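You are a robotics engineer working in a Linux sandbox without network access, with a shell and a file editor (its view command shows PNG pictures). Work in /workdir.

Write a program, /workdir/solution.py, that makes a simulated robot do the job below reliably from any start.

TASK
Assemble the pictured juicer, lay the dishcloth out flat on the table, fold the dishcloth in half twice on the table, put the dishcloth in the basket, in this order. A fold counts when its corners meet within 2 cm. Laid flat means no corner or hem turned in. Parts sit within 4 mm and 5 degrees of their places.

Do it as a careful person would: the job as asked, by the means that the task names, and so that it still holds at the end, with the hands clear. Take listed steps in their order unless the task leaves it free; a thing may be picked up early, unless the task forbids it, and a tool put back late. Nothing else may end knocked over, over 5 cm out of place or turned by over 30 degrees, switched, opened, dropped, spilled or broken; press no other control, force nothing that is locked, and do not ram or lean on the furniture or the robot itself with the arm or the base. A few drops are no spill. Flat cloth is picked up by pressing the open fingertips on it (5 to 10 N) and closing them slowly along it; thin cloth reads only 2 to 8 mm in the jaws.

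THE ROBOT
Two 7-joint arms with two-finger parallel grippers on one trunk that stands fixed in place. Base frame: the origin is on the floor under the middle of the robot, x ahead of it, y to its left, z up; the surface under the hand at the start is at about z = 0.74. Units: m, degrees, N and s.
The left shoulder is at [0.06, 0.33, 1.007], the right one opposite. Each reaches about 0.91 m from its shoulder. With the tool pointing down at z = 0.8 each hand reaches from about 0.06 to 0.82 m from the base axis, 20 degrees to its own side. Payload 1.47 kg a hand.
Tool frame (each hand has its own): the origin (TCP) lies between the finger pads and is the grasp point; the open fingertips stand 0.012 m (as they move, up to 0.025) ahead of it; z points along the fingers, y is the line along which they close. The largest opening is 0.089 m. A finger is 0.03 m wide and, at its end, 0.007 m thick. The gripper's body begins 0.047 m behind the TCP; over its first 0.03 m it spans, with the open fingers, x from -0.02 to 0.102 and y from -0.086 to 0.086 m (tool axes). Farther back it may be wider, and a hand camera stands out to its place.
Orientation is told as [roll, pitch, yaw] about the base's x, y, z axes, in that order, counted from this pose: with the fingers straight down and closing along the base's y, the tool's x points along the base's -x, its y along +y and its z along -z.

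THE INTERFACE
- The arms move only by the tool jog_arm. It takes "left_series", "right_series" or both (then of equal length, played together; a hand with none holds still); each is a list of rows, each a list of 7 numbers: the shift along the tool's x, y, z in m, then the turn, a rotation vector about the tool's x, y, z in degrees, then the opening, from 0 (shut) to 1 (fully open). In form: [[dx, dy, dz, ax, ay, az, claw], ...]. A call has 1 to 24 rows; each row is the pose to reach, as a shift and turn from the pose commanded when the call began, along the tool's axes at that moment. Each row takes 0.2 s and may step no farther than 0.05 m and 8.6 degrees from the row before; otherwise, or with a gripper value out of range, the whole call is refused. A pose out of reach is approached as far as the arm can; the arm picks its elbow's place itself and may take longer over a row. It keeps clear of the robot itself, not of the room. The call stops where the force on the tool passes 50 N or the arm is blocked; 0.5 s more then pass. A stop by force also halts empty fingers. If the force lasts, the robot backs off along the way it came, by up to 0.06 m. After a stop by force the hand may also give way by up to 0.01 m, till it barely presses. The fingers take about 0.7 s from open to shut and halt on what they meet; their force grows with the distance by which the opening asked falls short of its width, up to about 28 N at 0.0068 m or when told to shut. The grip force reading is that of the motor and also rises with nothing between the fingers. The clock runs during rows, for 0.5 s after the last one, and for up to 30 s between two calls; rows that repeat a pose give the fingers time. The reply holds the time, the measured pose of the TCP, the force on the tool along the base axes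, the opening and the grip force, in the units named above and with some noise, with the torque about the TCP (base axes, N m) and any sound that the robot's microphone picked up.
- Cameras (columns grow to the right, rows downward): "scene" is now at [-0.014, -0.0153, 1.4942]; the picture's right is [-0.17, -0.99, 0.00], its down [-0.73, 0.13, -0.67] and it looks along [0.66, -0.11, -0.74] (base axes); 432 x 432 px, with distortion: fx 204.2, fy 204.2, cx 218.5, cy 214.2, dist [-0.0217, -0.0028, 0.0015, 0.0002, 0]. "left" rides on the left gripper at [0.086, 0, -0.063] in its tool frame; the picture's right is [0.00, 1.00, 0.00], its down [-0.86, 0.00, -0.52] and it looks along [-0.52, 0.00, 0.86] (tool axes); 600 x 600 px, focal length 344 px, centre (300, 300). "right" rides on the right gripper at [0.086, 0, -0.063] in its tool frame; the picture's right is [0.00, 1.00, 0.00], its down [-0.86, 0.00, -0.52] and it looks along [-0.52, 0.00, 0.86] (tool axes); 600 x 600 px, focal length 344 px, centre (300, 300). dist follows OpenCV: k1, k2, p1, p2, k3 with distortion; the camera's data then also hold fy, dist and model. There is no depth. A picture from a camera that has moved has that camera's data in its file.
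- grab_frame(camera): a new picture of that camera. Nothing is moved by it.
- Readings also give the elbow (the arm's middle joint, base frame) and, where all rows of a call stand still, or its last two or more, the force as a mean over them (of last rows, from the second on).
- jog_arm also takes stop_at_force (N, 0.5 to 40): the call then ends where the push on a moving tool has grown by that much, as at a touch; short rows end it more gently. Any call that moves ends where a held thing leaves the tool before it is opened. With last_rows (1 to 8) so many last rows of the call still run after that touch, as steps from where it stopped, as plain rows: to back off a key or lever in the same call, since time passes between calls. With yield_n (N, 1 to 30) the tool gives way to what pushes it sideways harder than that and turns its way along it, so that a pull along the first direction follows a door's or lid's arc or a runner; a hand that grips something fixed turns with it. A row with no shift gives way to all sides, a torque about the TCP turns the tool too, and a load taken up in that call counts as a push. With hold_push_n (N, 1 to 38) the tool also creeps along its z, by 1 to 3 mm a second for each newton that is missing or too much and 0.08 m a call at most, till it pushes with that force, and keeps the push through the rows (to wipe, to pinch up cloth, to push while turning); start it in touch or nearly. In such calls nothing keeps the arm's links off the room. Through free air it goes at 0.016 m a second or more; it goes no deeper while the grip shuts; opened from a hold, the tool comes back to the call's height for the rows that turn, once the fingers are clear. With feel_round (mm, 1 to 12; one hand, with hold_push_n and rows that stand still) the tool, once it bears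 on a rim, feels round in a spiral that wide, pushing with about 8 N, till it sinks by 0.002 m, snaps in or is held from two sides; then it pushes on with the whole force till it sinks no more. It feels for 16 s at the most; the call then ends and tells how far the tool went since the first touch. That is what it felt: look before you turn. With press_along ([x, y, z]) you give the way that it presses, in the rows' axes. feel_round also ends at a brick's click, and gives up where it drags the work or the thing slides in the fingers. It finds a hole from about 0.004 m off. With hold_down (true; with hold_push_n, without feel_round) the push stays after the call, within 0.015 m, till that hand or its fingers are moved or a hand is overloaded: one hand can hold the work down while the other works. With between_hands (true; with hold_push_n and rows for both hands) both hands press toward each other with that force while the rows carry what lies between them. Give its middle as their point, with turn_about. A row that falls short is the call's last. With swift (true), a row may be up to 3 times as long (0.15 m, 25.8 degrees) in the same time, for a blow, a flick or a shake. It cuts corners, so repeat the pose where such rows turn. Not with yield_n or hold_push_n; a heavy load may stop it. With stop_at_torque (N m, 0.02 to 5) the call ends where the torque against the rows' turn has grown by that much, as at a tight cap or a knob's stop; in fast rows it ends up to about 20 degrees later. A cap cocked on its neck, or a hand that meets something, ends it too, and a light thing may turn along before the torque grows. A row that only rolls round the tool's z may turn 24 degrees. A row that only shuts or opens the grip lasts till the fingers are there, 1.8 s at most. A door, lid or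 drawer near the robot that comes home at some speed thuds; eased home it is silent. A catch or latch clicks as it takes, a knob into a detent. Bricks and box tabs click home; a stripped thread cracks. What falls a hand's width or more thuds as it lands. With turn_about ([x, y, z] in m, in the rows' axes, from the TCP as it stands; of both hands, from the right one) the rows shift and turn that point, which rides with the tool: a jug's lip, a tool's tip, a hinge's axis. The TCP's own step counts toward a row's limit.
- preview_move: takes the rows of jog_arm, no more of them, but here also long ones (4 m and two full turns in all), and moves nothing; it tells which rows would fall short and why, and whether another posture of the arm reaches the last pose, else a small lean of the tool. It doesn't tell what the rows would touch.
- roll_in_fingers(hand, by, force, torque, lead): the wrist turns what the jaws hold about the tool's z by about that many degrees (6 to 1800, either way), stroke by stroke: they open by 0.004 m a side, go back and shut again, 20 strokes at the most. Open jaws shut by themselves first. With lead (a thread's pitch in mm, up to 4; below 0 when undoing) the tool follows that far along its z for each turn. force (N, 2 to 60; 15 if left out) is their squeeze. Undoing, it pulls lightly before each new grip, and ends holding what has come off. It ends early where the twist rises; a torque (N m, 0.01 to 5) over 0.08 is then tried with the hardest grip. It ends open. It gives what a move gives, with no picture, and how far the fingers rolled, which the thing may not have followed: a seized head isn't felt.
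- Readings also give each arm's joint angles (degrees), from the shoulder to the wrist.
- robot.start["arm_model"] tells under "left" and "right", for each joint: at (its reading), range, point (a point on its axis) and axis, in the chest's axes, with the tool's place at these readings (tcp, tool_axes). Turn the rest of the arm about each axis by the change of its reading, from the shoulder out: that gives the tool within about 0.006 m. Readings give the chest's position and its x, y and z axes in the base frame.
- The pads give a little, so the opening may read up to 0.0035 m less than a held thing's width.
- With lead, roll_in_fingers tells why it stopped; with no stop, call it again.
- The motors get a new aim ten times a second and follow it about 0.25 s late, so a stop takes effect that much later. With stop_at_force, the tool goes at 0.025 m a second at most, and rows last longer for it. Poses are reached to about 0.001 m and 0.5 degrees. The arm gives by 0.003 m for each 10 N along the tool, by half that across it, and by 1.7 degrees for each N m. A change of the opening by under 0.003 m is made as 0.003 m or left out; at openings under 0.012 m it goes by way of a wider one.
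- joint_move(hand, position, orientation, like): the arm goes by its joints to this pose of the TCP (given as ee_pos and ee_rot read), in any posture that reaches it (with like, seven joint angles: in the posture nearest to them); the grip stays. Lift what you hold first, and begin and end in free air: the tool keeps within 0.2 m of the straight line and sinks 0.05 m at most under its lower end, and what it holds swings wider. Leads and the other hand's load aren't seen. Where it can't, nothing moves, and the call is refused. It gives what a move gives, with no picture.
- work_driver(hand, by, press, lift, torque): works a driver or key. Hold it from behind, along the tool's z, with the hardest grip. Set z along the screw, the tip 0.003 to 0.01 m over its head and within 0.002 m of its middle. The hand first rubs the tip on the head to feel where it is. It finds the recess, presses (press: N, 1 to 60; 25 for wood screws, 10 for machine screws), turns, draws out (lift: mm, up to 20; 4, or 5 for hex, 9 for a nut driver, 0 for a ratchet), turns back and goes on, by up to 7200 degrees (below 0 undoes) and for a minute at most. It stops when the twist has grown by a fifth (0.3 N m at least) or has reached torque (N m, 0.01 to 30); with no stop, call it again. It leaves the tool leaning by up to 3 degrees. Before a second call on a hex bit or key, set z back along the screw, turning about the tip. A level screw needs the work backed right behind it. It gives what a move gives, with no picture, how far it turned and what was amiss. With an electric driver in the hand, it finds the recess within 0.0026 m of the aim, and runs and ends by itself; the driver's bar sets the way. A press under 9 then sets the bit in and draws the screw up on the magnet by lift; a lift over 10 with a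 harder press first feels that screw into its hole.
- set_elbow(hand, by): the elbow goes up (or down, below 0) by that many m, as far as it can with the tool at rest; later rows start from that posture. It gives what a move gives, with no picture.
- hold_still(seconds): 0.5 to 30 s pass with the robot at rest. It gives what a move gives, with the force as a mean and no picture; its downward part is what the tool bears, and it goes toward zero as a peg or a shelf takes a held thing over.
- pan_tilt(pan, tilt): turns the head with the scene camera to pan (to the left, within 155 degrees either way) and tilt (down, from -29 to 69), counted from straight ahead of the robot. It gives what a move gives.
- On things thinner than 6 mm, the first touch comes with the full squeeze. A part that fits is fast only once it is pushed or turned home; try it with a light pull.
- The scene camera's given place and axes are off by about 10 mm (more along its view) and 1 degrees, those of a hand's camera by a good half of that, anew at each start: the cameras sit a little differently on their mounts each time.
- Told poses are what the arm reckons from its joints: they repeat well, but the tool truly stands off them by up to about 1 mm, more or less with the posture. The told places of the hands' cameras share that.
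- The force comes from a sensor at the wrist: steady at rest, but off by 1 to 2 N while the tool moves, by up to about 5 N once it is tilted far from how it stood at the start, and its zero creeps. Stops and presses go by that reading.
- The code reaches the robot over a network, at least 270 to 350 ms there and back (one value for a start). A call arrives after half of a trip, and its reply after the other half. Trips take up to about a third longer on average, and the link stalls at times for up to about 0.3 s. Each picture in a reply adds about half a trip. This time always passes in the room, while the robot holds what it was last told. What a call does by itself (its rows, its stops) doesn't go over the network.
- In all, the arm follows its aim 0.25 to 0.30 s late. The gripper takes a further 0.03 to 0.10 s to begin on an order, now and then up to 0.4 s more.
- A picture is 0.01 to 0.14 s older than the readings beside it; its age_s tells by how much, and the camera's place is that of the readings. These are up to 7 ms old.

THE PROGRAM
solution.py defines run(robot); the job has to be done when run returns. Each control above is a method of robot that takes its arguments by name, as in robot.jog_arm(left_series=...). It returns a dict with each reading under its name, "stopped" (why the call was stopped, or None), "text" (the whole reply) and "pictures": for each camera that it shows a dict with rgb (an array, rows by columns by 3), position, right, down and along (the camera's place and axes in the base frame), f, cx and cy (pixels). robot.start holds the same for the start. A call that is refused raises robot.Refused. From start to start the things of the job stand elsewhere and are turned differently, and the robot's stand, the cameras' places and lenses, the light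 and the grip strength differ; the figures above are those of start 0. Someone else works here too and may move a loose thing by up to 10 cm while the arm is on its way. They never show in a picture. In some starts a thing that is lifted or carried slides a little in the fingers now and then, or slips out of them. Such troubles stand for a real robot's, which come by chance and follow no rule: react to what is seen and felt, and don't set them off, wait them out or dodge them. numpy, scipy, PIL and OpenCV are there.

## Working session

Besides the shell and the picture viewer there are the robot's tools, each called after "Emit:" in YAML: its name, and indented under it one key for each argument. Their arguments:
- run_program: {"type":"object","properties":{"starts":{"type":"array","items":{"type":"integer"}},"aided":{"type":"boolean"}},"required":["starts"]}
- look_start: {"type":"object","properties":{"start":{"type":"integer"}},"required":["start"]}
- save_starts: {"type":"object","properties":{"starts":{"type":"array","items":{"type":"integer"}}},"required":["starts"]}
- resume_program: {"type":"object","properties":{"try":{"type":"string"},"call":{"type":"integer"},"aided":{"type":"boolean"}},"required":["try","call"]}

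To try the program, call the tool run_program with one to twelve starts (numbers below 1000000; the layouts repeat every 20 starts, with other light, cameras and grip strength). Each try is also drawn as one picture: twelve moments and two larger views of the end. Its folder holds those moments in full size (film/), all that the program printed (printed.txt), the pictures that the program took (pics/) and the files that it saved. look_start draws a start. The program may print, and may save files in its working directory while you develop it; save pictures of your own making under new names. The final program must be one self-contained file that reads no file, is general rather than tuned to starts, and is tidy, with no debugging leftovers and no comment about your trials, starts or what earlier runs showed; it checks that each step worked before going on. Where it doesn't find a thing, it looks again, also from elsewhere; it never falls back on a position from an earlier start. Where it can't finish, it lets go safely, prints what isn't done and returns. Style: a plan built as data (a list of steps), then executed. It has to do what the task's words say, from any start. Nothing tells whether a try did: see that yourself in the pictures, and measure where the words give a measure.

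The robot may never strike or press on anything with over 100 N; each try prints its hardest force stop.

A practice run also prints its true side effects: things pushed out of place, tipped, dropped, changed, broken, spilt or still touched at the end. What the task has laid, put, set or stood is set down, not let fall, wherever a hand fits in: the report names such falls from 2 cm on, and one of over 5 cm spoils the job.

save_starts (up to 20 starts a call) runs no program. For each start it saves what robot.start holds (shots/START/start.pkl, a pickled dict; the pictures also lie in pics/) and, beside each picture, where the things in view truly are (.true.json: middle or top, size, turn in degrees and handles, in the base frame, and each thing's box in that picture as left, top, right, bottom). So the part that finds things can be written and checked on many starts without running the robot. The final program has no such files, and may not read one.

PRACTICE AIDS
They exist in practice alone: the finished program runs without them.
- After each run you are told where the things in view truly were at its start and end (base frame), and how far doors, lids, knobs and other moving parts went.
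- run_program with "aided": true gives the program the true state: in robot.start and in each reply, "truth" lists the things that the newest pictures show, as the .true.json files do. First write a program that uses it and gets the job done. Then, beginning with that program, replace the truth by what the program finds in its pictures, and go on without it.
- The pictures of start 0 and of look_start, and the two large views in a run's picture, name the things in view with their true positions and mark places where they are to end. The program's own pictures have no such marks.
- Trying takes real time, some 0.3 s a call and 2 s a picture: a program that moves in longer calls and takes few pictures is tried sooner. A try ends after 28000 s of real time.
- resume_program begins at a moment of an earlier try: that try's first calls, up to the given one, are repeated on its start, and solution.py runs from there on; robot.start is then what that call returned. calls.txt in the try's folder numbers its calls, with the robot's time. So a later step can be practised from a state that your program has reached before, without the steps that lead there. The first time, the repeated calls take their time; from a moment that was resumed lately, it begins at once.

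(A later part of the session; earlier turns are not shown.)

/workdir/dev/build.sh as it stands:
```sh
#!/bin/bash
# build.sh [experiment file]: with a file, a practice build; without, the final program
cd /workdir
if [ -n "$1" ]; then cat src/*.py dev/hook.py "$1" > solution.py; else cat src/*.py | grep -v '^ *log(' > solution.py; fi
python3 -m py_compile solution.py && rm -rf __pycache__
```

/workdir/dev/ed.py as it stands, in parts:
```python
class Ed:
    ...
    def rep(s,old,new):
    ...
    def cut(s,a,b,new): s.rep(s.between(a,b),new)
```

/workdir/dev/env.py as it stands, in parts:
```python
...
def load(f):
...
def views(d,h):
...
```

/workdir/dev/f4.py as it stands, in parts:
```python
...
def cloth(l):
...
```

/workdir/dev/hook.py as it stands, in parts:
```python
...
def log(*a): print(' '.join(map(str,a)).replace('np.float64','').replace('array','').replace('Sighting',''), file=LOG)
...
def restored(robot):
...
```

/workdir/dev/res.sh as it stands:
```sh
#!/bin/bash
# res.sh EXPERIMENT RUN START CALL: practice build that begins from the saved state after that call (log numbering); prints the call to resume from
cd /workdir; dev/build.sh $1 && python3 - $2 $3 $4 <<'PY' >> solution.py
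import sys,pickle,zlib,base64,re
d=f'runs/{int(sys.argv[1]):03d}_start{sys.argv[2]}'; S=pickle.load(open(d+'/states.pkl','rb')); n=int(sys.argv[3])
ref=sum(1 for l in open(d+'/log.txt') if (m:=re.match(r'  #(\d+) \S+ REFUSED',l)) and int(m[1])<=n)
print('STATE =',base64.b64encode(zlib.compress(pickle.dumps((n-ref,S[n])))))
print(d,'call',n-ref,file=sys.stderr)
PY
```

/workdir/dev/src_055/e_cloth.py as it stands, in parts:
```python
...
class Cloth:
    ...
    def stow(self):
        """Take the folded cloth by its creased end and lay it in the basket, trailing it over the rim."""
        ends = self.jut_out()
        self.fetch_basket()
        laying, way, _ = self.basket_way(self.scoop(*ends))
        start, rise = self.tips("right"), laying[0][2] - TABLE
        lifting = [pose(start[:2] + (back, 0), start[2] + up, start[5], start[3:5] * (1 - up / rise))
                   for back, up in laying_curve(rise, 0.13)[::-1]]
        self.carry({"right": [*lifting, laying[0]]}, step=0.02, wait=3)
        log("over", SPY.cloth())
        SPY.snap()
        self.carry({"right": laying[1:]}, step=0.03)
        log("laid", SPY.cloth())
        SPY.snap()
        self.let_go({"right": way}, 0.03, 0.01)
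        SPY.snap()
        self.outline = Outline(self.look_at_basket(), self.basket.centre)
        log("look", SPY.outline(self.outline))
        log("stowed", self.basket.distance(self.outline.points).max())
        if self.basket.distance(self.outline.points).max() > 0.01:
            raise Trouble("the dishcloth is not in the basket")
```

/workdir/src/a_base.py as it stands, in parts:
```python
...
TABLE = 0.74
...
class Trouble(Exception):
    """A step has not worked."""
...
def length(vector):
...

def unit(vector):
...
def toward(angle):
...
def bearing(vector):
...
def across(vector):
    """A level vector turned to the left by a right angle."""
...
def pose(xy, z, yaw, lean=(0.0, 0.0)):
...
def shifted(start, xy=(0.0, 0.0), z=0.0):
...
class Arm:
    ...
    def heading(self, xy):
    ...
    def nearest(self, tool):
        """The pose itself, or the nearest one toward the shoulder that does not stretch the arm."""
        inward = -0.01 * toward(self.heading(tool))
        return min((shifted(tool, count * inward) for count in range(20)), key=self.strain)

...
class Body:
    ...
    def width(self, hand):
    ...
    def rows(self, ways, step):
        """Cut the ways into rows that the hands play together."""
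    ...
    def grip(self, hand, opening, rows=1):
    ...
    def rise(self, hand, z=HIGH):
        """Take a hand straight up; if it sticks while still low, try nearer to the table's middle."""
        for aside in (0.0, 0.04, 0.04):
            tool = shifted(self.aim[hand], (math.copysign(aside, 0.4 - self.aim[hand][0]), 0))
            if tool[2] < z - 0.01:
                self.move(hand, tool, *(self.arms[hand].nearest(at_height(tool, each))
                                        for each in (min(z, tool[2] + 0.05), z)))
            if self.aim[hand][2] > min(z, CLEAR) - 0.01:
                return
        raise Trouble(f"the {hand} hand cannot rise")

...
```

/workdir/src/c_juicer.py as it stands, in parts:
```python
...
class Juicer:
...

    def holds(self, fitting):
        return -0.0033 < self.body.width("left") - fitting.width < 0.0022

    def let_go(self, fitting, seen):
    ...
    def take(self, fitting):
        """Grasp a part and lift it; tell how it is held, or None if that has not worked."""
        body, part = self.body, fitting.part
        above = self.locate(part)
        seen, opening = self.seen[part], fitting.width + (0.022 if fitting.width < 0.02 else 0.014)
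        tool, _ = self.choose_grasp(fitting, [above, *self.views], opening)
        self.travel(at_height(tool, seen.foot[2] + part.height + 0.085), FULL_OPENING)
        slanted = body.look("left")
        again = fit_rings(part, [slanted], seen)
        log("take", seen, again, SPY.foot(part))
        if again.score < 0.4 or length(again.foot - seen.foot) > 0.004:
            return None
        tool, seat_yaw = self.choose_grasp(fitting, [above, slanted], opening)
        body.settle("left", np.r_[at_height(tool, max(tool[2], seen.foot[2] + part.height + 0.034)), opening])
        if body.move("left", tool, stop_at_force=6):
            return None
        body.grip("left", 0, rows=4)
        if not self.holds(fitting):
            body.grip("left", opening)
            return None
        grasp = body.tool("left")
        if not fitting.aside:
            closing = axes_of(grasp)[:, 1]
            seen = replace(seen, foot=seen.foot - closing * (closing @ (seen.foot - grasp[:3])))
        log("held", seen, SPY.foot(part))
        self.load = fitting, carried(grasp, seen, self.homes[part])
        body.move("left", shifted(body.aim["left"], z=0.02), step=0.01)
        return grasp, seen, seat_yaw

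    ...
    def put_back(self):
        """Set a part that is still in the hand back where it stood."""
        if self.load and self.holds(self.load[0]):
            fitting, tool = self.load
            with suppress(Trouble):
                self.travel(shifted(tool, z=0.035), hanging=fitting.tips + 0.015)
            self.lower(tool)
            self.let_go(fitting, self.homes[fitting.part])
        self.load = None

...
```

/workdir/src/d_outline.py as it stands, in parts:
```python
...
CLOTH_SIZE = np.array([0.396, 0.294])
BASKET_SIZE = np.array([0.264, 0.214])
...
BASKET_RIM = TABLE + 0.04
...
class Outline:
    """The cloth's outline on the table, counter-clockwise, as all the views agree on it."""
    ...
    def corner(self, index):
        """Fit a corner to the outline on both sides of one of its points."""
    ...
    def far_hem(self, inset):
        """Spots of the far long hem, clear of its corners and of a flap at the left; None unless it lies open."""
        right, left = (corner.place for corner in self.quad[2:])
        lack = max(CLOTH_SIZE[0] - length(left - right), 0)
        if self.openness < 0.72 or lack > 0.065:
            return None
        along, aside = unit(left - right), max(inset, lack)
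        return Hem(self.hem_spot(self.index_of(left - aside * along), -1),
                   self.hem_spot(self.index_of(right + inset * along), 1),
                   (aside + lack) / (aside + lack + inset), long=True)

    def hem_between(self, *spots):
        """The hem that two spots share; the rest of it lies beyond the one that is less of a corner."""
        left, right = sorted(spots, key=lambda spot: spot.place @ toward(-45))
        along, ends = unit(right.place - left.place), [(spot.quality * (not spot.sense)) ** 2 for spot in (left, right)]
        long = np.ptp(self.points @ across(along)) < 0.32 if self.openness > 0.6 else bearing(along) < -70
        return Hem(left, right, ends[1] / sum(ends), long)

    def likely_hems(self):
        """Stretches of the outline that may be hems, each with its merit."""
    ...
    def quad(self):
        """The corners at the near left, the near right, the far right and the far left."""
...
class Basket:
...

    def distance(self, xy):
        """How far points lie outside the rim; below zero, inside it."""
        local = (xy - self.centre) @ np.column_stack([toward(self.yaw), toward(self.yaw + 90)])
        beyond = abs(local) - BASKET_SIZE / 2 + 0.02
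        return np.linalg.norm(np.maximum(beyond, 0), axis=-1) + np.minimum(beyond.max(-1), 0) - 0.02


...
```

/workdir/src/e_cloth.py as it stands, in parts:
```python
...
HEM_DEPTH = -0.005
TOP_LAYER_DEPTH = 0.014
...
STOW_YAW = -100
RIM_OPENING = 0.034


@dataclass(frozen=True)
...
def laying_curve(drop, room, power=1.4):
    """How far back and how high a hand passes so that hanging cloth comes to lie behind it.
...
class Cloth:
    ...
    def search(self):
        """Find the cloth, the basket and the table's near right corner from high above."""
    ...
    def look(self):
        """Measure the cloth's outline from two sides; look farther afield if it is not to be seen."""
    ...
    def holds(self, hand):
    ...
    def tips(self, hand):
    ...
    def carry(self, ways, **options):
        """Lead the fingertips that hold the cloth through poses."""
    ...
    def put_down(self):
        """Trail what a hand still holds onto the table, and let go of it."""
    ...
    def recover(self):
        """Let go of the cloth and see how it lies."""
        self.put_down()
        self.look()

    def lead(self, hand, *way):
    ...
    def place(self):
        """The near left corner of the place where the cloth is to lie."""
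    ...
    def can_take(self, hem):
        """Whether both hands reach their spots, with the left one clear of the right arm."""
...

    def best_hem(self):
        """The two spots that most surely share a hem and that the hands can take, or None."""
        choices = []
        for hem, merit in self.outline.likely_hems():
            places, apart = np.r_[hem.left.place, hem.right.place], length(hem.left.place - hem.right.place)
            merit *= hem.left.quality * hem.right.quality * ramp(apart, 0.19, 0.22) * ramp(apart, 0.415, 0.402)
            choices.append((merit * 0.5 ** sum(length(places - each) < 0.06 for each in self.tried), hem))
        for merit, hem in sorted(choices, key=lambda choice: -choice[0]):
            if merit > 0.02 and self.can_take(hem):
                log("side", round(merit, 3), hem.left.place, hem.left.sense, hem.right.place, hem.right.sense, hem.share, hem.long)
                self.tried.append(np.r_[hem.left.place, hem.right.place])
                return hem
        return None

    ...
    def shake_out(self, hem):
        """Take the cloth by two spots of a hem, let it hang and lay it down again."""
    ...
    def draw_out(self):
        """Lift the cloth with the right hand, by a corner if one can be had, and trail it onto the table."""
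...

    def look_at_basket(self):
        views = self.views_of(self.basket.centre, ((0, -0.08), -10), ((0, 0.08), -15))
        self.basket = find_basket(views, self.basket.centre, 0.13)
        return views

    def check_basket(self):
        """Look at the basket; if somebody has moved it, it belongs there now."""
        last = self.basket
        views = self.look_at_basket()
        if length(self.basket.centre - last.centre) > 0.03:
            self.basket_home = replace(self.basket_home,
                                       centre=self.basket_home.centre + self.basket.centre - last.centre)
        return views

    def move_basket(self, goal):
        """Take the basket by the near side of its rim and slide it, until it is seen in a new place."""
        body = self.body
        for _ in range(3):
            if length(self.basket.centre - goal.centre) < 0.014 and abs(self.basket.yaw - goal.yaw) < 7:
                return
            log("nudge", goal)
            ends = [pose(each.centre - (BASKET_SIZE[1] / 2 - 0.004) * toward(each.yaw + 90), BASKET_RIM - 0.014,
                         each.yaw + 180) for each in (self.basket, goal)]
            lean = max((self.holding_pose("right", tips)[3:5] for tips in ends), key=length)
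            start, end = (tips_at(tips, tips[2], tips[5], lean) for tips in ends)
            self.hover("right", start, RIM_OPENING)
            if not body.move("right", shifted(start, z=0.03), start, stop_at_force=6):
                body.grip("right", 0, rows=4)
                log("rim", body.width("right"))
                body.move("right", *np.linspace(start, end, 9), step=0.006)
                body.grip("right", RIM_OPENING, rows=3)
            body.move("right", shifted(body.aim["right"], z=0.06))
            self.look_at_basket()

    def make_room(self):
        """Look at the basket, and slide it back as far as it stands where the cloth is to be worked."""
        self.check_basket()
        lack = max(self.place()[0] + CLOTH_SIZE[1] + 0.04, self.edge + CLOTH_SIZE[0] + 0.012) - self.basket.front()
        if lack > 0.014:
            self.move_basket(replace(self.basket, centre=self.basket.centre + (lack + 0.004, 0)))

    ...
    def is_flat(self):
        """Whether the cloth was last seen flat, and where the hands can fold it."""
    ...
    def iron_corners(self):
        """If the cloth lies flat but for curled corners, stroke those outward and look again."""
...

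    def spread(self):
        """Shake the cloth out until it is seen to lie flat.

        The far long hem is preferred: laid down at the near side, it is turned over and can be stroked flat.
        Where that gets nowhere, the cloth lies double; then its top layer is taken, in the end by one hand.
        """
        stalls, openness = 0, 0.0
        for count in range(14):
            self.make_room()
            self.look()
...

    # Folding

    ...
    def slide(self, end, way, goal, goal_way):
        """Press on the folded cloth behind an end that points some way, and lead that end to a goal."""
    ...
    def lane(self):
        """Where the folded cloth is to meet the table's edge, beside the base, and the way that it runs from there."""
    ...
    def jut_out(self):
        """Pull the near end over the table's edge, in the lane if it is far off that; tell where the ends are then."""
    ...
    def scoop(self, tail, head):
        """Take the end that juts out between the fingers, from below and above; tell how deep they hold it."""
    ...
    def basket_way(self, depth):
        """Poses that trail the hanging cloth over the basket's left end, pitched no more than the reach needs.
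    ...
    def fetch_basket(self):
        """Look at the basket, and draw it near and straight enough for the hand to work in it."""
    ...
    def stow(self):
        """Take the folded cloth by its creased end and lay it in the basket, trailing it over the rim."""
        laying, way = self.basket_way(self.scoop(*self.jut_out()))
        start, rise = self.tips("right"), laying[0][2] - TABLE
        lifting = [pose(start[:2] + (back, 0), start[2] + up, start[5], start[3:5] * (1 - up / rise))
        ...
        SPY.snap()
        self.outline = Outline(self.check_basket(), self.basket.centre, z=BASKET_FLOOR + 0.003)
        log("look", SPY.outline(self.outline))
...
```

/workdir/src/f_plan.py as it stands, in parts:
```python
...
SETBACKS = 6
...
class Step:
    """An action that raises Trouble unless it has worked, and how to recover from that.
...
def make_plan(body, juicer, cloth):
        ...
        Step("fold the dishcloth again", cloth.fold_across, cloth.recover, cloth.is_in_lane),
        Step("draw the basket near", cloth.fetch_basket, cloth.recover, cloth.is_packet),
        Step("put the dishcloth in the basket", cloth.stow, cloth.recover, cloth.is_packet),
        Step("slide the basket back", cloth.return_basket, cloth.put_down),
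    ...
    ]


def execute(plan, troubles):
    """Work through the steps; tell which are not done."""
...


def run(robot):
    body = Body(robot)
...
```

View /workdir/v/m.png

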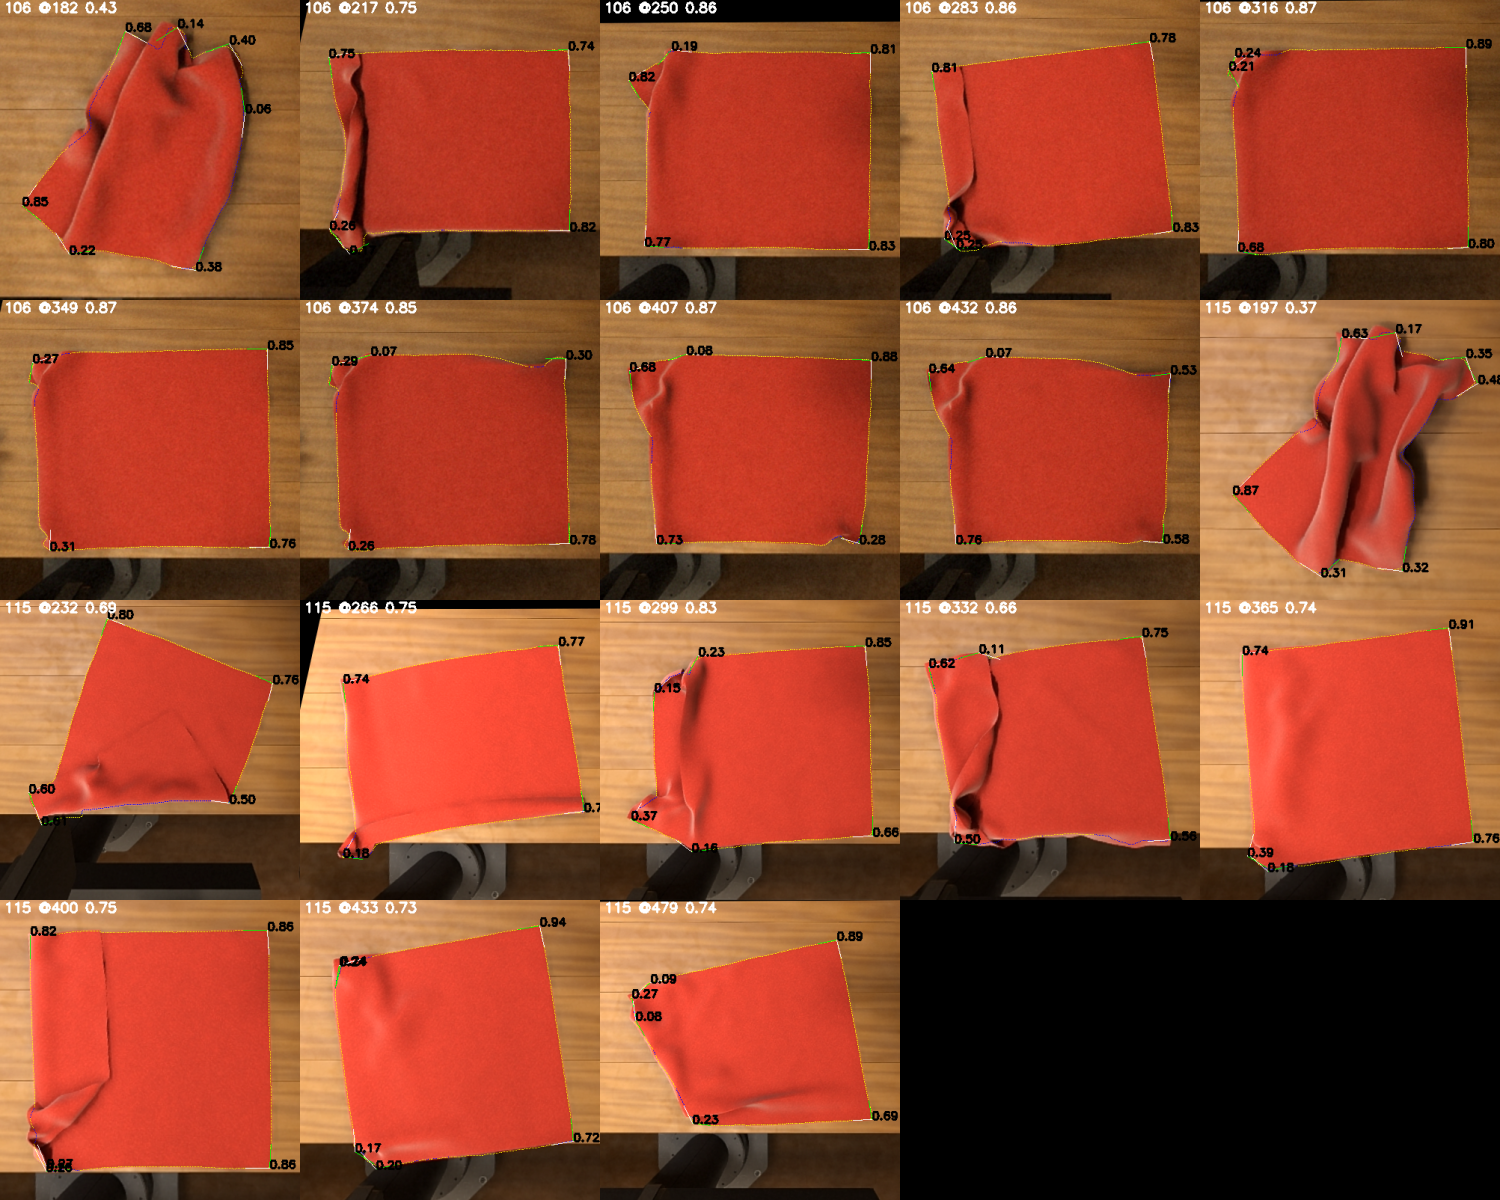

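```bash
cd /workdir; cat > dev/room.py <<'EOF'
import sys,re,glob,numpy as np,ast
for run in sys.argv[1:]:
  for d in sorted(glob.glob(f'/workdir/runs/{int(run):03d}_start*')):
    try: L=open(d+'/log.txt').read().split('\n')
    except: continue
    room=None; rows=[]
    for l in L:
        if l.startswith('over') and l.split()[1][0]=='0': room=float(l.split()[1])
        if l.startswith('stretched'): span=float(l.split()[1])
        if l.startswith('laid') and room:
            m=re.search(r"'CLOTH', (\[\[.*?\]\])",l); 
        if l.startswith('look') and 'area' in l and 'CLOTH' in l:
            a=float(re.search(r'area ([\d.]+)',l)[1])/.1164
            T=np.array(ast.literal_eval(re.search(r"'CLOTH', (\[\[.*?\]\])",l)[1]))[:,:2]
            O=np.array(ast.literal_eval(re.search(r"(\[\(.*\)\])",l)[1]))[:,:2]
            fl=O[np.argmax(O@[1,1])]; fr=O[np.argmax(O@[1,-1])]; nl=O[np.argmax(O@[-1,1])]
            rows.append((room,span if room else 0,a,.396-np.linalg.norm(fl-fr),np.linalg.norm(T-fl,axis=1).min(),np.linalg.norm(T-nl,axis=1).min(),'')); room=None
        if l.startswith('far') and l.strip().endswith('True)') and rows: rows[-1]=rows[-1][:-1]+('F',)
        if l.startswith('ridge'): break
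    for r,n in zip(rows,rows[1:]):
        if r[0] and r[2]>.72 and r[2]<.96: print(run,d.split('start')[1].ljust(4),'room %.2f span %.2f open %.2f lack %.3f true-far %.3f true-near %.3f %s'%r,'-> %.2f'%n[2])
EOF
python3 dev/room.py 40 41 42 43 44 45 46 47 48 49 55 56
```

```text
47 50   room 0.43 span 0.27 open 0.96 lack 0.024 true-far 0.002 true-near 0.004  -> 1.00
47 51   room 0.37 span 0.24 open 0.90 lack 0.028 true-far 0.014 true-near 0.016  -> 0.99
47 52   room 0.39 span 0.24 open 0.95 lack 0.002 true-far 0.005 true-near 0.006  -> 1.00
47 53   room 0.42 span 0.26 open 0.91 lack 0.030 true-far 0.007 true-near 0.009  -> 0.97
47 54   room 0.37 span 0.27 open 0.94 lack 0.028 true-far 0.014 true-near 0.015  -> 0.98
47 54   room 0.34 span 0.38 open 0.86 lack 0.003 true-far 0.003 true-near 0.023  -> 0.85
47 55   room 0.34 span 0.38 open 0.85 lack 0.002 true-far 0.004 true-near 0.035  -> 0.99
47 56   room 0.39 span 0.27 open 0.95 lack 0.017 true-far 0.002 true-near 0.013  -> 0.87
47 56   room 0.34 span 0.38 open 0.87 lack -0.002 true-far 0.003 true-near 0.033  -> 0.98
47 58   room 0.43 span 0.24 open 0.88 lack 0.045 true-far 0.004 true-near 0.014  -> 0.97
47 59   room 0.42 span 0.26 open 0.91 lack 0.028 true-far 0.002 true-near 0.004  -> 0.93
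47 59   room 0.34 span 0.38 open 0.93 lack 0.017 true-far 0.001 true-near 0.002  -> 0.81
47 59   room 0.34 span 0.39 open 0.81 lack 0.015 true-far 0.001 true-near 0.023  -> 0.82
47 59   room 0.34 span 0.38 open 0.82 lack 0.007 true-far 0.001 true-near 0.032  -> 0.83
48 60   room 0.36 span 0.23 open 0.90 lack 0.023 true-far 0.004 true-near 0.016  -> 0.92
48 62   room 0.43 span 0.24 open 0.93 lack 0.033 true-far 0.031 true-near 0.014  -> 0.91
48 62   room 0.34 span 0.35 open 0.91 lack 0.018 true-far 0.019 true-near 0.002  -> 0.93
48 62   room 0.34 span 0.39 open 0.93 lack 0.009 true-far 0.001 true-near 0.036  -> 0.80
48 62   room 0.34 span 0.32 open 0.80 lack 0.009 true-far 0.003 true-near 0.023  -> 1.00
48 63   room 0.38 span 0.26 open 0.82 lack 0.059 true-far 0.005 true-near 0.010  -> 0.55
48 63   room 0.34 span 0.37 open 0.77 lack 0.051 true-far 0.005 true-near 0.012  -> 0.97
48 66   room 0.34 span 0.25 open 0.88 lack 0.050 true-far 0.022 true-near 0.022  -> 0.18
48 66   room 0.34 span 0.41 open 0.75 lack -0.001 true-far 0.005 true-near 0.116  -> 0.98
48 69   room 0.43 span 0.26 open 0.95 lack 0.002 true-far 0.002 true-near 0.016  -> 0.99
48 74   room 0.37 span 0.26 open 0.95 lack 0.021 true-far 0.018 true-near 0.002  -> 0.98
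48 76   room 0.45 span 0.27 open 0.94 lack 0.021 true-far 0.010 true-near 0.013  -> 0.85
48 76   room 0.34 span 0.36 open 0.85 lack -0.002 true-far 0.003 true-near 0.015  -> 0.99
48 79   room 0.45 span 0.24 open 0.90 lack 0.049 true-far 0.005 true-near 0.020  -> 1.00
55 81   room 0.45 span 0.28 open 0.92 lack 0.018 true-far 0.011 true-near 0.016 F -> 1.00
55 81   room 0.34 span 0.22 open 0.86 lack 0.027 true-far 0.012 true-near 0.012 F -> 0.99
55 82   room 0.44 span 0.25 open 0.94 lack 0.034 true-far 0.024 true-near 0.017 F -> 1.00
55 88   room 0.45 span 0.23 open 0.95 lack 0.021 true-far 0.030 true-near 0.004 F -> 0.96
55 88   room 0.34 span 0.29 open 0.96 lack 0.007 true-far 0.002 true-near 0.006 F -> 0.98
55 91   room 0.37 span 0.24 open 0.88 lack 0.048 true-far 0.019 true-near 0.015 F -> 0.69
55 93   room 0.42 span 0.26 open 0.92 lack 0.023 true-far 0.006 true-near 0.017 F -> 0.98
55 94   room 0.37 span 0.26 open 0.86 lack 0.019 true-far 0.020 true-near 0.012 F -> 0.99
55 95   room 0.45 span 0.26 open 0.92 lack 0.003 true-far 0.004 true-near 0.014 F -> 1.00
56 100  room 0.32 span 0.24 open 0.90 lack 0.049 true-far 0.019 true-near 0.015 F -> 0.95
56 100  room 0.34 span 0.25 open 0.95 lack 0.000 true-far 0.004 true-near 0.008 F -> 1.00
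56 102  room 0.41 span 0.28 open 0.91 lack 0.016 true-far 0.010 true-near 0.015 F -> 1.01
56 105  room 0.37 span 0.25 open 0.95 lack -0.001 true-far 0.004 true-near 0.014 F -> 1.00
56 106  room 0.32 span 0.24 open 0.75 lack 0.051 true-far 0.044 true-near 0.037 F -> 0.86
56 106  room 0.34 span 0.24 open 0.86 lack 0.029 true-far 0.001 true-near 0.047 F -> 0.86
56 106  room 0.34 span 0.26 open 0.86 lack 0.054 true-far 0.043 true-near 0.032 F -> 0.87
56 106  room 0.34 span 0.21 open 0.87 lack 0.054 true-far 0.028 true-near 0.047  -> 0.87
56 106  room 0.34 span 0.33 open 0.87 lack 0.047 true-far 0.030 true-near 0.028 F -> 0.85
56 106  room 0.34 span 0.26 open 0.87 lack 0.014 true-far 0.004 true-near 0.048 F -> 0.86
56 107  room 0.34 span 0.27 open 0.91 lack 0.046 true-far 0.021 true-near 0.018 F -> 0.86
56 107  room 0.34 span 0.25 open 0.86 lack 0.066 true-far 0.041 true-near 0.030 F -> 0.96
56 107  room 0.34 span 0.29 open 0.96 lack -0.000 true-far 0.002 true-near 0.002 F -> 1.00
56 109  room 0.43 span 0.26 open 0.94 lack 0.020 true-far 0.004 true-near 0.011 F -> 1.00
56 111  room 0.33 span 0.24 open 0.88 lack 0.036 true-far 0.017 true-near 0.016 F -> 1.00
56 112  room 0.36 span 0.25 open 0.94 lack 0.010 true-far 0.006 true-near 0.016 F -> 1.00
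56 114  room 0.34 span 0.27 open 0.81 lack 0.041 true-far 0.014 true-near 0.012 F -> 0.71
56 115  room 0.34 span 0.36 open 0.75 lack 0.064 true-far 0.054 true-near 0.023 F -> 0.83
56 115  room 0.34 span 0.20 open 0.83 lack 0.063 true-far 0.055 true-near 0.006 F -> 0.66
56 115  room 0.34 span 0.29 open 0.74 lack 0.111 true-far 0.081 true-near 0.003  -> 0.75
56 115  room 0.34 span 0.27 open 0.75 lack 0.100 true-far 0.087 true-near 0.082  -> 0.73
56 115  room 0.34 span 0.28 open 0.73 lack 0.118 true-far 0.055 true-near 0.094  -> 0.74
56 119  room 0.44 span 0.26 open 0.94 lack 0.022 true-far 0.002 true-near 0.016 F -> 0.98
```

```bash
cd /workdir; cat dev/f4.py; python3 dev/f4.py 55 56 2>&1 | cut -c1-220 | head -70; grep -h 'basket way' runs/055*/log.txt runs/056*/log.txt | sort | uniq -c
```

```text
"""f4.py RUN: the four corners relative to the hand at each logged moment of the stow: (along fingers' width, across, down)"""
import sys,re,glob,ast,numpy as np
from scipy.spatial.transform import Rotation as R
def cloth(l):
    m=re.search(r"\('CLOTH', (\[\[.*?\]\]), ([\d.]+), ([\d.]+)\)",l)
    return m and np.array(ast.literal_eval(m[1]))
I=lambda v:re.sub(r' +',' ',str(np.round(1000*np.array(v)).astype(int))).replace('[ ','[')
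for d in sorted(glob.glob(f'/workdir/runs/{int(sys.argv[1]):03d}_start*'),key=lambda s:int(s.split('start')[1])):
    L=open(d+'/log.txt').read().split('\n'); j=[i for i,l in enumerate(L) if l.startswith('basket way')]
    if not j: continue
    print(d.split('start')[1], L[j[-1]]); o=None
    for l in L[j[0]:]:
        m=re.search(r" r \[(.*?)\] \[(.*?)\]",l)
        if m: p,rot=(np.array(ast.literal_eval('['+m[k]+']')) for k in (1,2))
        if l.startswith(('scooped','over','laid','released','mid')) and cloth(l) is not None:
            c=cloth(l)
            if o is None: o=np.argsort(c[:,2])
            A=R.from_euler('xyz',rot,degrees=True).as_matrix()@np.diag([-1,1,-1])
            u=-A[:,0].copy(); u[2]=0; u/=np.linalg.norm(u); v=np.array([-u[1],u[0],0])
            print('  ',l[:8].split()[0].ljust(8),np.round(rot),' '.join(I([(q-p)@u,(q-p)@v,(q-p)[2]]) for q in c[o]))
81 basket way 6 1
   scooped  [-46.   0.  92.] [70 -188 -19] [73 -185 -18] [71 -190 -17] [72 -184 -13]
   over     [-33.  13. 168.] [25 -21 -198] [23 -27 -199] [27 -27 -202] [30 -29 -193]
   laid     [ -4.   6. 171.] [54 -161 -39] [55 -164 -37] [57 -167 -35] [59 -163 -34]
   released [ -4.   6. 171.] [54 -187 -99] [55 -190 -97] [57 -192 -95] [59 -188 -94]
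82 basket way 0 1
   scooped  [-46.   0.  92.] [69 -187 -20] [70 -188 -17] [69 -187 -15] [68 -187 -15]
   over     [ -30.    3. -172.] [28 -7 -201] [36 -16 -201] [40 -27 -198] [52 -17 -191]
   laid     [  -4.    0. -171.] [56 -164 -40] [63 -168 -39] [66 -165 -38] [76 -160 -38]
   released [  -4.    0. -171.] [56 -189 -100] [62 -192 -99] [66 -190 -98] [76 -184 -98]
91 basket way 0 1
   scooped  [-46.  -0.  93.] [69 -184 -20] [70 -188 -16] [70 -186 -15] [71 -184 -13]
   over     [ -30.    0. -177.] [35 -10 -197] [44 -19 -197] [44 -21 -196] [60 -20 -188]
   laid     [  -4.   -0. -177.] [68 -156 -40] [70 -162 -37] [73 -161 -35] [81 -154 -34]
   released [  -4.   -0. -177.] [68 -180 -99] [70 -186 -96] [74 -186 -94] [82 -179 -93]
93 basket way 0 1
   scooped  [-46.   0.  96.] [70 -184 -18] [71 -179 -14] [69 -189 -12] [73 -183 -10]
   over     [-39.   8. 150.] [34 -15 -195] [31 -25 -193] [32 -29 -197] [39 -30 -186]
   laid     [ -4.   0. 153.] [68 -155 -38] [65 -158 -35] [68 -162 -32] [72 -156 -33]
   released [ -4.   0. 153.] [68 -180 -97] [64 -183 -94] [68 -187 -91] [72 -182 -92]
94 basket way 21 1
   scooped  [-46.   0.  91.] [68 -188 -20] [72 -184 -20] [69 -192 -19] [70 -182 -11]
   over     [ -32.   26. -170.] [3 -21 -202] [-2 -35 -202] [-11 -44 -205] [-8 -47 -193]
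   laid     [  -4.   22. -163.] [33 -144 -37] [33 -165 -39] [38 -170 -39] [41 -162 -33]
   released [  -4.   22. -163.] [33 -171 -97] [33 -192 -99] [38 -196 -99] [41 -189 -94]
96 basket way 6 1
   scooped  [-46.   0.  91.] [74 -188 -19] [76 -188 -17] [72 -192 -14] [73 -184 -6]
   over     [-33.  13. 170.] [7 -12 -208] [25 -32 -211] [23 -39 -207] [37 -44 -196]
   laid     [ -4.   6. 174.] [54 -167 -40] [53 -172 -38] [54 -171 -35] [61 -162 -30]
   released [ -4.   6. 174.] [54 -192 -100] [53 -197 -98] [54 -196 -95] [61 -187 -90]
     13 basket way 0 1
      1 basket way 12 1
      1 basket way 18 1
      1 basket way 21 1
      1 basket way 24 1
      2 basket way 6 1
```

```bash
cd /workdir; python3 dev/f4.py 56 2>&1 | cut -c1-200 | head -5; cat dev/f3.py | head -40; python3 dev/f3.py 56
```

```text
100 basket way 0 1
   over     [-32.   2. 152.] [36 -23 -207] [32 -13 -205] [31 -9 -198] [36 -22 -190]
   laid     [ -4.   0. 153.] [57 -176 -37] [59 -172 -40] [62 -162 -40] [60 -163 -32]
   released [ -4.   0. 153.] [59 -200 -97] [59 -197 -100] [62 -187 -100] [60 -188 -92]
102 basket way 0 1
"""f3.py RUN: corner offsets in the packet's own frame (toward crease 2, toward the hems, up), layers from the table up as folded"""
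import sys,re,glob,ast,itertools,numpy as np
def cloth(l):
    m=re.search(r"\('CLOTH', (\[\[.*?\]\]), ([\d.]+), ([\d.]+)\)",l)
    return m and np.array(ast.literal_eval(m[1]))
I=lambda v:re.sub(r' +',' ',str(np.round(1000*np.array(v)).astype(int))).replace('[ ','[')
D=lambda c:round(1000*max(np.linalg.norm(a-b) for a,b in itertools.combinations(c,2)))
for d in sorted(glob.glob(f'/workdir/runs/{int(sys.argv[1]):03d}_start*'),key=lambda s:int(s.split('start')[1])):
    L=open(d+'/log.txt').read().split('\n'); j=[i for i,l in enumerate(L) if l.startswith('jut')]
    if not j: continue
    s=j[-1]; c=cloth(next(l for l in L[s::-1] if l.startswith('slid'))); o=np.argsort(c[:,2]); out=[]
    f=lambda c,u,v:' '.join(I([(p-c.mean(0))[:2]@u,(p-c.mean(0))[:2]@v]) for p in c[o])+f' D{D(c)}'
    U=np.array([-1,0]),np.array([0,1])
    out.append('F2 '+f(c,*U)+' z'+I(c[o,2]-.74)); yaw=sense=None
    for l in L:
        if re.match(r'basket [\d.]+ ',l): yaw=np.radians(float(re.search(r'yaw=(-?\d+)',l)[1]))
    for l in L[s:]:
        if l.startswith('basket way'): out.append('pitch '+l[11:]); sense=int(l.split()[3])
        if l.startswith('scooped'): out.append('sc '+f(cloth(l),*U))
        if l.startswith('released') and sense: out.append('IN '+f(cloth(l),sense*np.array([np.cos(yaw),np.sin(yaw)]),np.array([np.sin(yaw),-np.cos(yaw)])*-1)+' z'+I(cloth(l)[o,2]-.745))
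    print(d.split('start')[1],' | '.join(out))
100 F2 [192 -4] [195 -1] [-194 0] [-194 5] D389 z[-11 -11 3 5] | sc [4 -2] [-8 -1] [3 -2] [2 4] D13 | pitch 0 1 | IN [5 0] [-7 1] [6 -2] [-4 1] D14 z[9 4 1 1]
102 F2 [198 -9] [194 -6] [-196 7] [-196 8] D395 z[-9 -7 5 6] | sc [2 -3] [-1 -1] [-1 1] [1 3] D6 | pitch 0 1 | IN [2 -8] [-1 1] [1 4] [-2 3] D12 z[5 5 1 3]
105 F2 [197 -5] [196 -2] [-195 3] [-197 3] D394 z[-8 -3 1 4] | sc [1 -1] [-2 -1] [0 1] [-1 1] D5 | pitch 0 1 | IN [1 -8] [-2 1] [2 3] [-1 4] D13 z[7 5 1 3]
107 F2 [197 -3] [193 -1] [-194 1] [-196 4] D393 z[-6 -3 1 5] | sc [2 1] [-2 1] [2 -2] [-1 1] D6 | pitch 0 1 | IN [2 -14] [-3 3] [3 5] [-2 6] D20 z[2 4 1 3]
109 F2 [195 -18] [195 -16] [-194 16] [-195 17] D392 z[-4 -2 1 3] | sc [3 0] [-2 1] [-1 -1] [-2 0] D6 | pitch 0 1 | IN [-1 -14] [-2 5] [3 5] [0 5] D19 z[4 4 1 3]
111 F2 [198 -4] [195 -2] [-196 2] [-196 4] D394 z[-7 -5 1 5] | sc [1 0] [-2 0] [1 0] [1 1] D5 | pitch 0 1 | IN [3 -12] [-2 1] [0 8] [-2 4] D21 z[4 4 1 3]
112 F2 [172 1] [182 2] [-180 -4] [-176 0] D365 z[-45 -42 1 7]
114 F2 [192 0] [-194 -3] [198 3] [-194 1] D392 z[-14 3 4 5]
119 F2 [193 -2] [-198 2] [197 -1] [-193 0] D395 z[-10 1 1 13] | sc [3 1] [-1 -1] [-5 0] [3 1] D10 | pitch 0 1 | IN [0 3] [4 -5] [-4 4] [0 -1] D12 z[9 1 4 3]
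```

```bash
cd /workdir; cp -r src dev/src_056; cat > /tmp/e1.py <<'EOF'
exec(open('/workdir/dev/ed.py').read())
e=Ed('src/a_base.py')
e.rep('''        """The pose itself, or the nearest one toward the shoulder that does not stretch the arm."""
        inward = -0.01 * toward(self.heading(tool))
        return min((shifted(tool, count * inward) for count in range(20)), key=self.strain)''',
'''        """The pose itself, or the nearest one in line with the shoulder that does not strain the arm."""
        inward = -0.01 * toward(self.heading(tool))
        return min((shifted(tool, count * inward) for count in sorted(range(-10, 20), key=abs)), key=self.strain)''')
e.rep('''        """Take a hand straight up; if it sticks while still low, try nearer to the table's middle."""
        for aside in (0.0, 0.04, 0.04):
            tool = shifted(self.aim[hand], (math.copysign(aside, 0.4 - self.aim[hand][0]), 0))
''','''        """Take a hand straight up; if it sticks while still low, try farther out or nearer to the table's middle."""
        outward, onward = (0, 0.04 * self.arms[hand].sign), (math.copysign(0.04, 0.4 - self.aim[hand][0]), 0)
        for aside in ((0, 0), outward, onward, outward, onward):
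            tool = shifted(self.aim[hand], aside)
''')
e=Ed('src/c_juicer.py')
e.rep('''    def holds(self, fitting):
        return -0.0033 < self.body.width("left") - fitting.width < 0.0022
''','''    def holds(self):
        return self.body.opening["left"] == 0 and self.body.width("left") > 0.0007
''')
e.rep('''        if not self.holds(fitting):
            body.grip("left", opening)''','''        if not -0.0033 < body.width("left") - fitting.width < 0.0022:
            body.grip("left", opening)''')
e.s=e.s.replace('self.holds(fitting)','self.holds()').replace('self.holds(self.load[0])','self.holds()'); open(e.f,'w').write(e.s)

e=Ed('src/d_outline.py')
e.rep('''        """Spots of the far long hem, clear of its corners and of a flap at the left; None unless it lies open."""
        right, left = (corner.place for corner in self.quad[2:])
        lack = max(CLOTH_SIZE[0] - length(left - right), 0)
        if self.openness < 0.72 or lack > 0.065:
''','''        """Spots of the far long hem, clear of its corners and of a flap at the left; None unless it lies open."""
        right, left = (corner.place for corner in self.quad[2:])
        lack = max(CLOTH_SIZE[0] - length(left - right), 0)
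        if self.openness < 0.72 or lack > 0.038:
''')
e.rep('''        long = np.ptp(self.points @ across(along)) < 0.32 if self.openness > 0.6 else bearing(along) < -70
''','''        oblong = np.ptp(self.points @ along) > np.ptp(self.points @ across(along)) + 0.03
        long = oblong if self.openness > 0.6 else bearing(along) < -70
''')

e=Ed('src/e_cloth.py')
e.rep('''    def best_hem(self):
        """The two spots that most surely share a hem and that the hands can take, or None."""
        choices = []
        for hem, merit in self.outline.likely_hems():
''','''    def best_hem(self, short=False):
        """The two spots that most surely share a hem, or a short one, and that the hands can take; or None."""
        choices = []
        for hem, merit in self.outline.likely_hems():
            merit *= not (short and hem.long)
''')
e.cut('''    def check_basket(self):''','''    def move_basket''','')
e.rep('''    def look_at_basket(self):
''','''    def look_at_basket(self):
        """Measure where the basket stands; tell the views."""
''')
e.rep('''        """Take the basket by the near side of its rim and slide it, until it is seen in a new place."""''',
'''        """Take the basket by its near rim, clear of the cloth, and slide it until it is seen in a new place."""''')
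e.rep('''            ends = [pose(each.centre - (BASKET_SIZE[1] / 2 - 0.004) * toward(each.yaw + 90), BASKET_RIM - 0.014,
                         each.yaw + 180) for each in (self.basket, goal)]
''','''            aside = max((0, 0.04, -0.04, 0.08, -0.08), key=lambda aside: min(
                0.04, np.linalg.norm(self.outline.points - self.basket.near_rim(aside), axis=1).min()))
            ends = [pose(each.near_rim(aside), BASKET_RIM - 0.014, each.yaw + 180) for each in (self.basket, goal)]
''')
e.rep('''        self.check_basket()
        lack = max''','''        self.look_at_basket()
        lack = max''')
e.cut('''    def spread(self):''','''    # Folding''','''    def choose_hem(self, count, remedy):
        """The far long hem if it lies open: laid down at the near side, it is turned over and can be stroked flat."""
        hem = not remedy and self.outline.far_hem(0.03 + 0.012 * ((count + 2) % 3))
        log("far", remedy, hem and (hem.left.place, hem.right.place, hem.share, bool(self.can_take(hem))))
        return hem if hem and self.can_take(hem) else self.best_hem(short=remedy == "short hem")

    def spread(self):
        """Shake the cloth out until it is seen to lie flat.

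        Where a round gets nowhere, the next takes the top layer of a cloth that lies double, or a short hem
        of one that lies nearly open.  When it comes to that again, the cloth is drawn out by one corner.
        """
        remedies, last = [], 0.0
        for count in range(ROUNDS):
            self.look()
            self.iron_corners()
            if self.is_flat():
                return
            self.make_room()
            openness, remedy = self.outline.openness, None
            if abs(openness - last) < 0.05 and openness < 0.94:
                remedy = "top layer" if openness < 0.7 else "short hem"
                remedies.append(remedy)
            last = 0.0 if remedy else openness
            self.depth = TOP_LAYER_DEPTH if remedy == "top layer" else HEM_DEPTH
            hem = (not remedy or remedies.count(remedy) % 2) and self.choose_hem(count, remedy)
            try:
                self.shake_out(hem) if hem else self.draw_out()
            except Trouble:
                log("SLIP", sys.exc_info()[1])
                self.put_down()
        raise Trouble("the dishcloth does not lie flat")

''')
e.rep('RIM_OPENING = 0.034\n','RIM_OPENING = 0.034\nROUNDS = 20\n')
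e.rep('''        """Let go of the cloth and see how it lies."""
        self.put_down()
        self.look()
''','''        """Let go of the cloth and see how it lies; if it hangs over the table's edge, slide it back first."""
        self.put_down()
        if self.look().points[:, 0].min() < self.edge - 0.016 and self.outline.centre[1] < self.lane()[0][1] + 0.07:
            tail, head = self.outline.ends(toward(180))
            self.slide(head, unit(head - tail), head + (0.025, 0), unit(head - tail))
            self.look()
''')
e.rep('''        self.check_basket()
        x, y''','''        self.look_at_basket()
        x, y''')
e.rep('''        laying, way = self.basket_way(self.scoop(*self.jut_out()))
''','''        ends = self.jut_out()
        self.fetch_basket()
        laying, way = self.basket_way(self.scoop(*ends))
''')
e.rep('Outline(self.check_basket(),','Outline(self.look_at_basket(),')
e=Ed('src/d_outline.py')
e.rep('''    def distance(self, xy):''','''    def near_rim(self, aside):
        """A spot of the rim's near side, this far from its middle."""
        return self.centre + aside * toward(self.yaw) - (BASKET_SIZE[1] / 2 - 0.004) * toward(self.yaw + 90)

    def distance(self, xy):''')
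e=Ed('src/f_plan.py')
e.rep('''        Step("draw the basket near", cloth.fetch_basket, cloth.recover, cloth.is_packet),
''','')
EOF
python3 /tmp/e1.py; grep -n 'check_basket\|holds(fit' src/*.py; grep -n -B3 -A22 'STEP put the dishcloth' runs/056_start112/log.txt | cut -c1-250 | head -5; grep -E '^(STEP|TROUBLE|jut|look|frame|slid)' runs/056_start112/log.txt | sed -E 's/\[\(.*\)\] //' | cut -c1-220 | tail -22
```

```text
look ('OUT area 0.0572 whole 1 askew -0', [(0.228, -0.6, 0.8), (0.619, -0.601, 0.89), (0.619, -0.457, 0.78), (0.225, -0.454, 0.83)], ('CLOTH', [[0.62, -0.461, 0.741], [0.23, -0.457, 0.74], [0.229, -0.455, 0.747], [0.618,
frame [-0.0034 -0.002  -0.0006  0.001 ] [0.0014 0.0034 0.0031 0.0035] 0.0025
STEP fold the dishcloth again
jut [ 0.6209 -0.5297] [ 0.2254 -0.5285] [ 0.236  -0.5286] [ 0.236  -0.5286]
slid ('CLOTH', [[0.607, -0.46, 0.741], [0.217, -0.457, 0.734], [0.214, -0.455, 0.742], [0.603, -0.456, 0.747]], 0.49, 0.753)
TROUBLE the right hand is held up on its way
frame [-0.0034 -0.002  -0.0006  0.001 ] [0.0014 0.0034 0.0031 0.0035] 0.0025
STEP fold the dishcloth again
jut [ 0.6209 -0.5297] [ 0.2254 -0.5285] [ 0.236  -0.5286] [ 0.236  -0.5286]
slid ('CLOTH', [[0.593, -0.461, 0.741], [0.22, -0.456, 0.713], [0.211, -0.455, 0.719], [0.589, -0.457, 0.747]], 0.49, 0.753)
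TROUBLE the right hand is held up on its way
frame [-0.0034 -0.002  -0.0006  0.001 ] [0.0014 0.0034 0.0031 0.0035] 0.0025
STEP fold the dishcloth again
jut [ 0.6209 -0.5297] [ 0.2254 -0.5285] [ 0.236  -0.5286] [ 0.236  -0.5286]
slid ('CLOTH', [[0.578, -0.462, 0.741], [0.226, -0.457, 0.695], [0.216, -0.456, 0.698], [0.574, -0.458, 0.747]], 0.47, 0.753)
TROUBLE the right hand is held up on its way
frame [-0.0034 -0.002  -0.0006  0.001 ] [0.0014 0.0034 0.0031 0.0035] 0.0025
STEP fold the dishcloth again
jut [ 0.6209 -0.5297] [ 0.2254 -0.5285] [ 0.236  -0.5286] [ 0.236  -0.5286]
slid ('CLOTH', [[0.563, -0.463, 0.741], [0.229, -0.458, 0.679], [0.218, -0.456, 0.681], [0.559, -0.458, 0.747]], 0.45, 0.753)
TROUBLE the right hand is held up on its way
frame [-0.0034 -0.002  -0.0006  0.001 ] [0.0014 0.0034 0.0031 0.0035] 0.0025
```

```bash
cd /workdir; cat > /tmp/e2.py <<'EOF'
exec(open('/workdir/dev/ed.py').read())
e=Ed('src/e_cloth.py')
e.rep('''            self.look()
            self.iron_corners()
            if self.is_flat():
                return
            self.make_room()
''','''            self.look()
            self.make_room()
            self.iron_corners()
            if self.is_flat():
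                return
''')
e=Ed('src/f_plan.py')
e.cut('def execute(','def run(','''def attempt(action, goal, troubles):
    """Whether an action has worked."""
    try:
        log("STEP", goal)
        action()
    except troubles as trouble:
        print(f"could not {goal}: {trouble}")
        log("TROUBLE", trouble)
        return False
    return True


def execute(plan, troubles):
    """Work through the steps; tell which are not done."""
    count, setbacks = 0, 0
    while count < len(plan) and setbacks <= SETBACKS:
        if attempt(plan[count].action, plan[count].goal, troubles):
            count += 1
            continue
        setbacks += 1
        for _ in range(3):
            if attempt(plan[count].recover, "let go and look again", troubles):
                break
        while not plan[count].ready():
            count -= 1
    return [step.goal for step in plan[count:]]


''')
EOF
python3 /tmp/e2.py; for d in runs/055* runs/056*; do grep -B1 '^stowed' $d/log.txt | tr '\n' ' ' | sed "s|^|$d |"; echo; done | grep frame | cut -c6-200
```

```text
056_start100 frame [ 0.0086 -0.001  -0.0053 -0.0007] [0.0052 0.0049 0.0013 0.001 ] 0.0034 stowed -0.015098471315818957 True 
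056_start102 frame [ 0.0033 -0.0015 -0.0029  0.009 ] [0.0097 0.0031 0.0023 0.0033] 0.0065 stowed -0.02650537008006383 True 
056_start105 frame [ 0.0025 -0.0021 -0.0042  0.008 ] [0.0088 0.0043 0.0014 0.0056] 0.0056 stowed -0.022155492785061584 True 
056_start107 frame [ 0.0035 -0.0022 -0.0013  0.0117] [0.0123 0.0024 0.0027 0.0077] 0.009 stowed -0.022077511765431837 True 
056_start109 frame [ 0.0054 -0.0016 -0.0024  0.0144] [0.0141 0.0026 0.0019 0.0063] 0.0112 stowed -0.01783280709655216 True 
056_start111 frame [ 0.0019 -0.0027 -0.0015  0.0145] [0.01   0.0036 0.003  0.0094] 0.008 stowed -0.023108776154229446 True 
056_start119 frame [-0.0014 -0.0024 -0.0054 -0.0011] [0.0038 0.0026 0.0007 0.0005] 0.0029 stowed -0.026715612433889077 True 
```

```bash
cd /workdir; cat > dev/x18.py <<'EOF'
def experiment(robot):
    global STOW_LEANS
    b, J, C = restored(robot)
    def mid(tag): SPY.grab_frame(camera='right'); log('mid', tag, SPY.cloth())
    laying, way = C.basket_way(0.021)
    start, rise = C.tips("right"), laying[0][2] - TABLE
    lifting = [pose(start[:2] + (back, 0), start[2] + up, start[5], start[3:5] * (1 - up / rise)) for back, up in laying_curve(rise, 0.13)[::-1]]
    C.carry({"right": lifting}, step=0.02, wait=3); mid('lifted')
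    for top, bottom, pitch in VARIANTS:
        STOW_LEANS = (bottom, top)
        laying, way = C.basket_way(0.021)
        laying = [each + np.r_[0, 0, 0, pitch * across(way), 0] for each in laying]
        plain = laying[0].copy(); plain[3:5] = 0
        C.carry({"right": [plain]}, step=0.02, wait=4); mid('plain')
        C.carry({"right": laying[:1]}, step=0.02, wait=3); mid(f'over {top} {bottom} {pitch}')
        C.carry({"right": laying[1:]}, step=0.03, wait=1); mid('laid')
        C.carry({"right": laying[::-1]}, step=0.03)
VARIANTS = [(15, 4, 0), (0, 0, 0), (30, 4, 0), (30, 4, 8), (30, 4, -8), (15, 15, 0), (45, 10, 0)]
EOF
dev/res.sh dev/x18.py 55 82 331
```

```text
runs/055_start82 call 331
```

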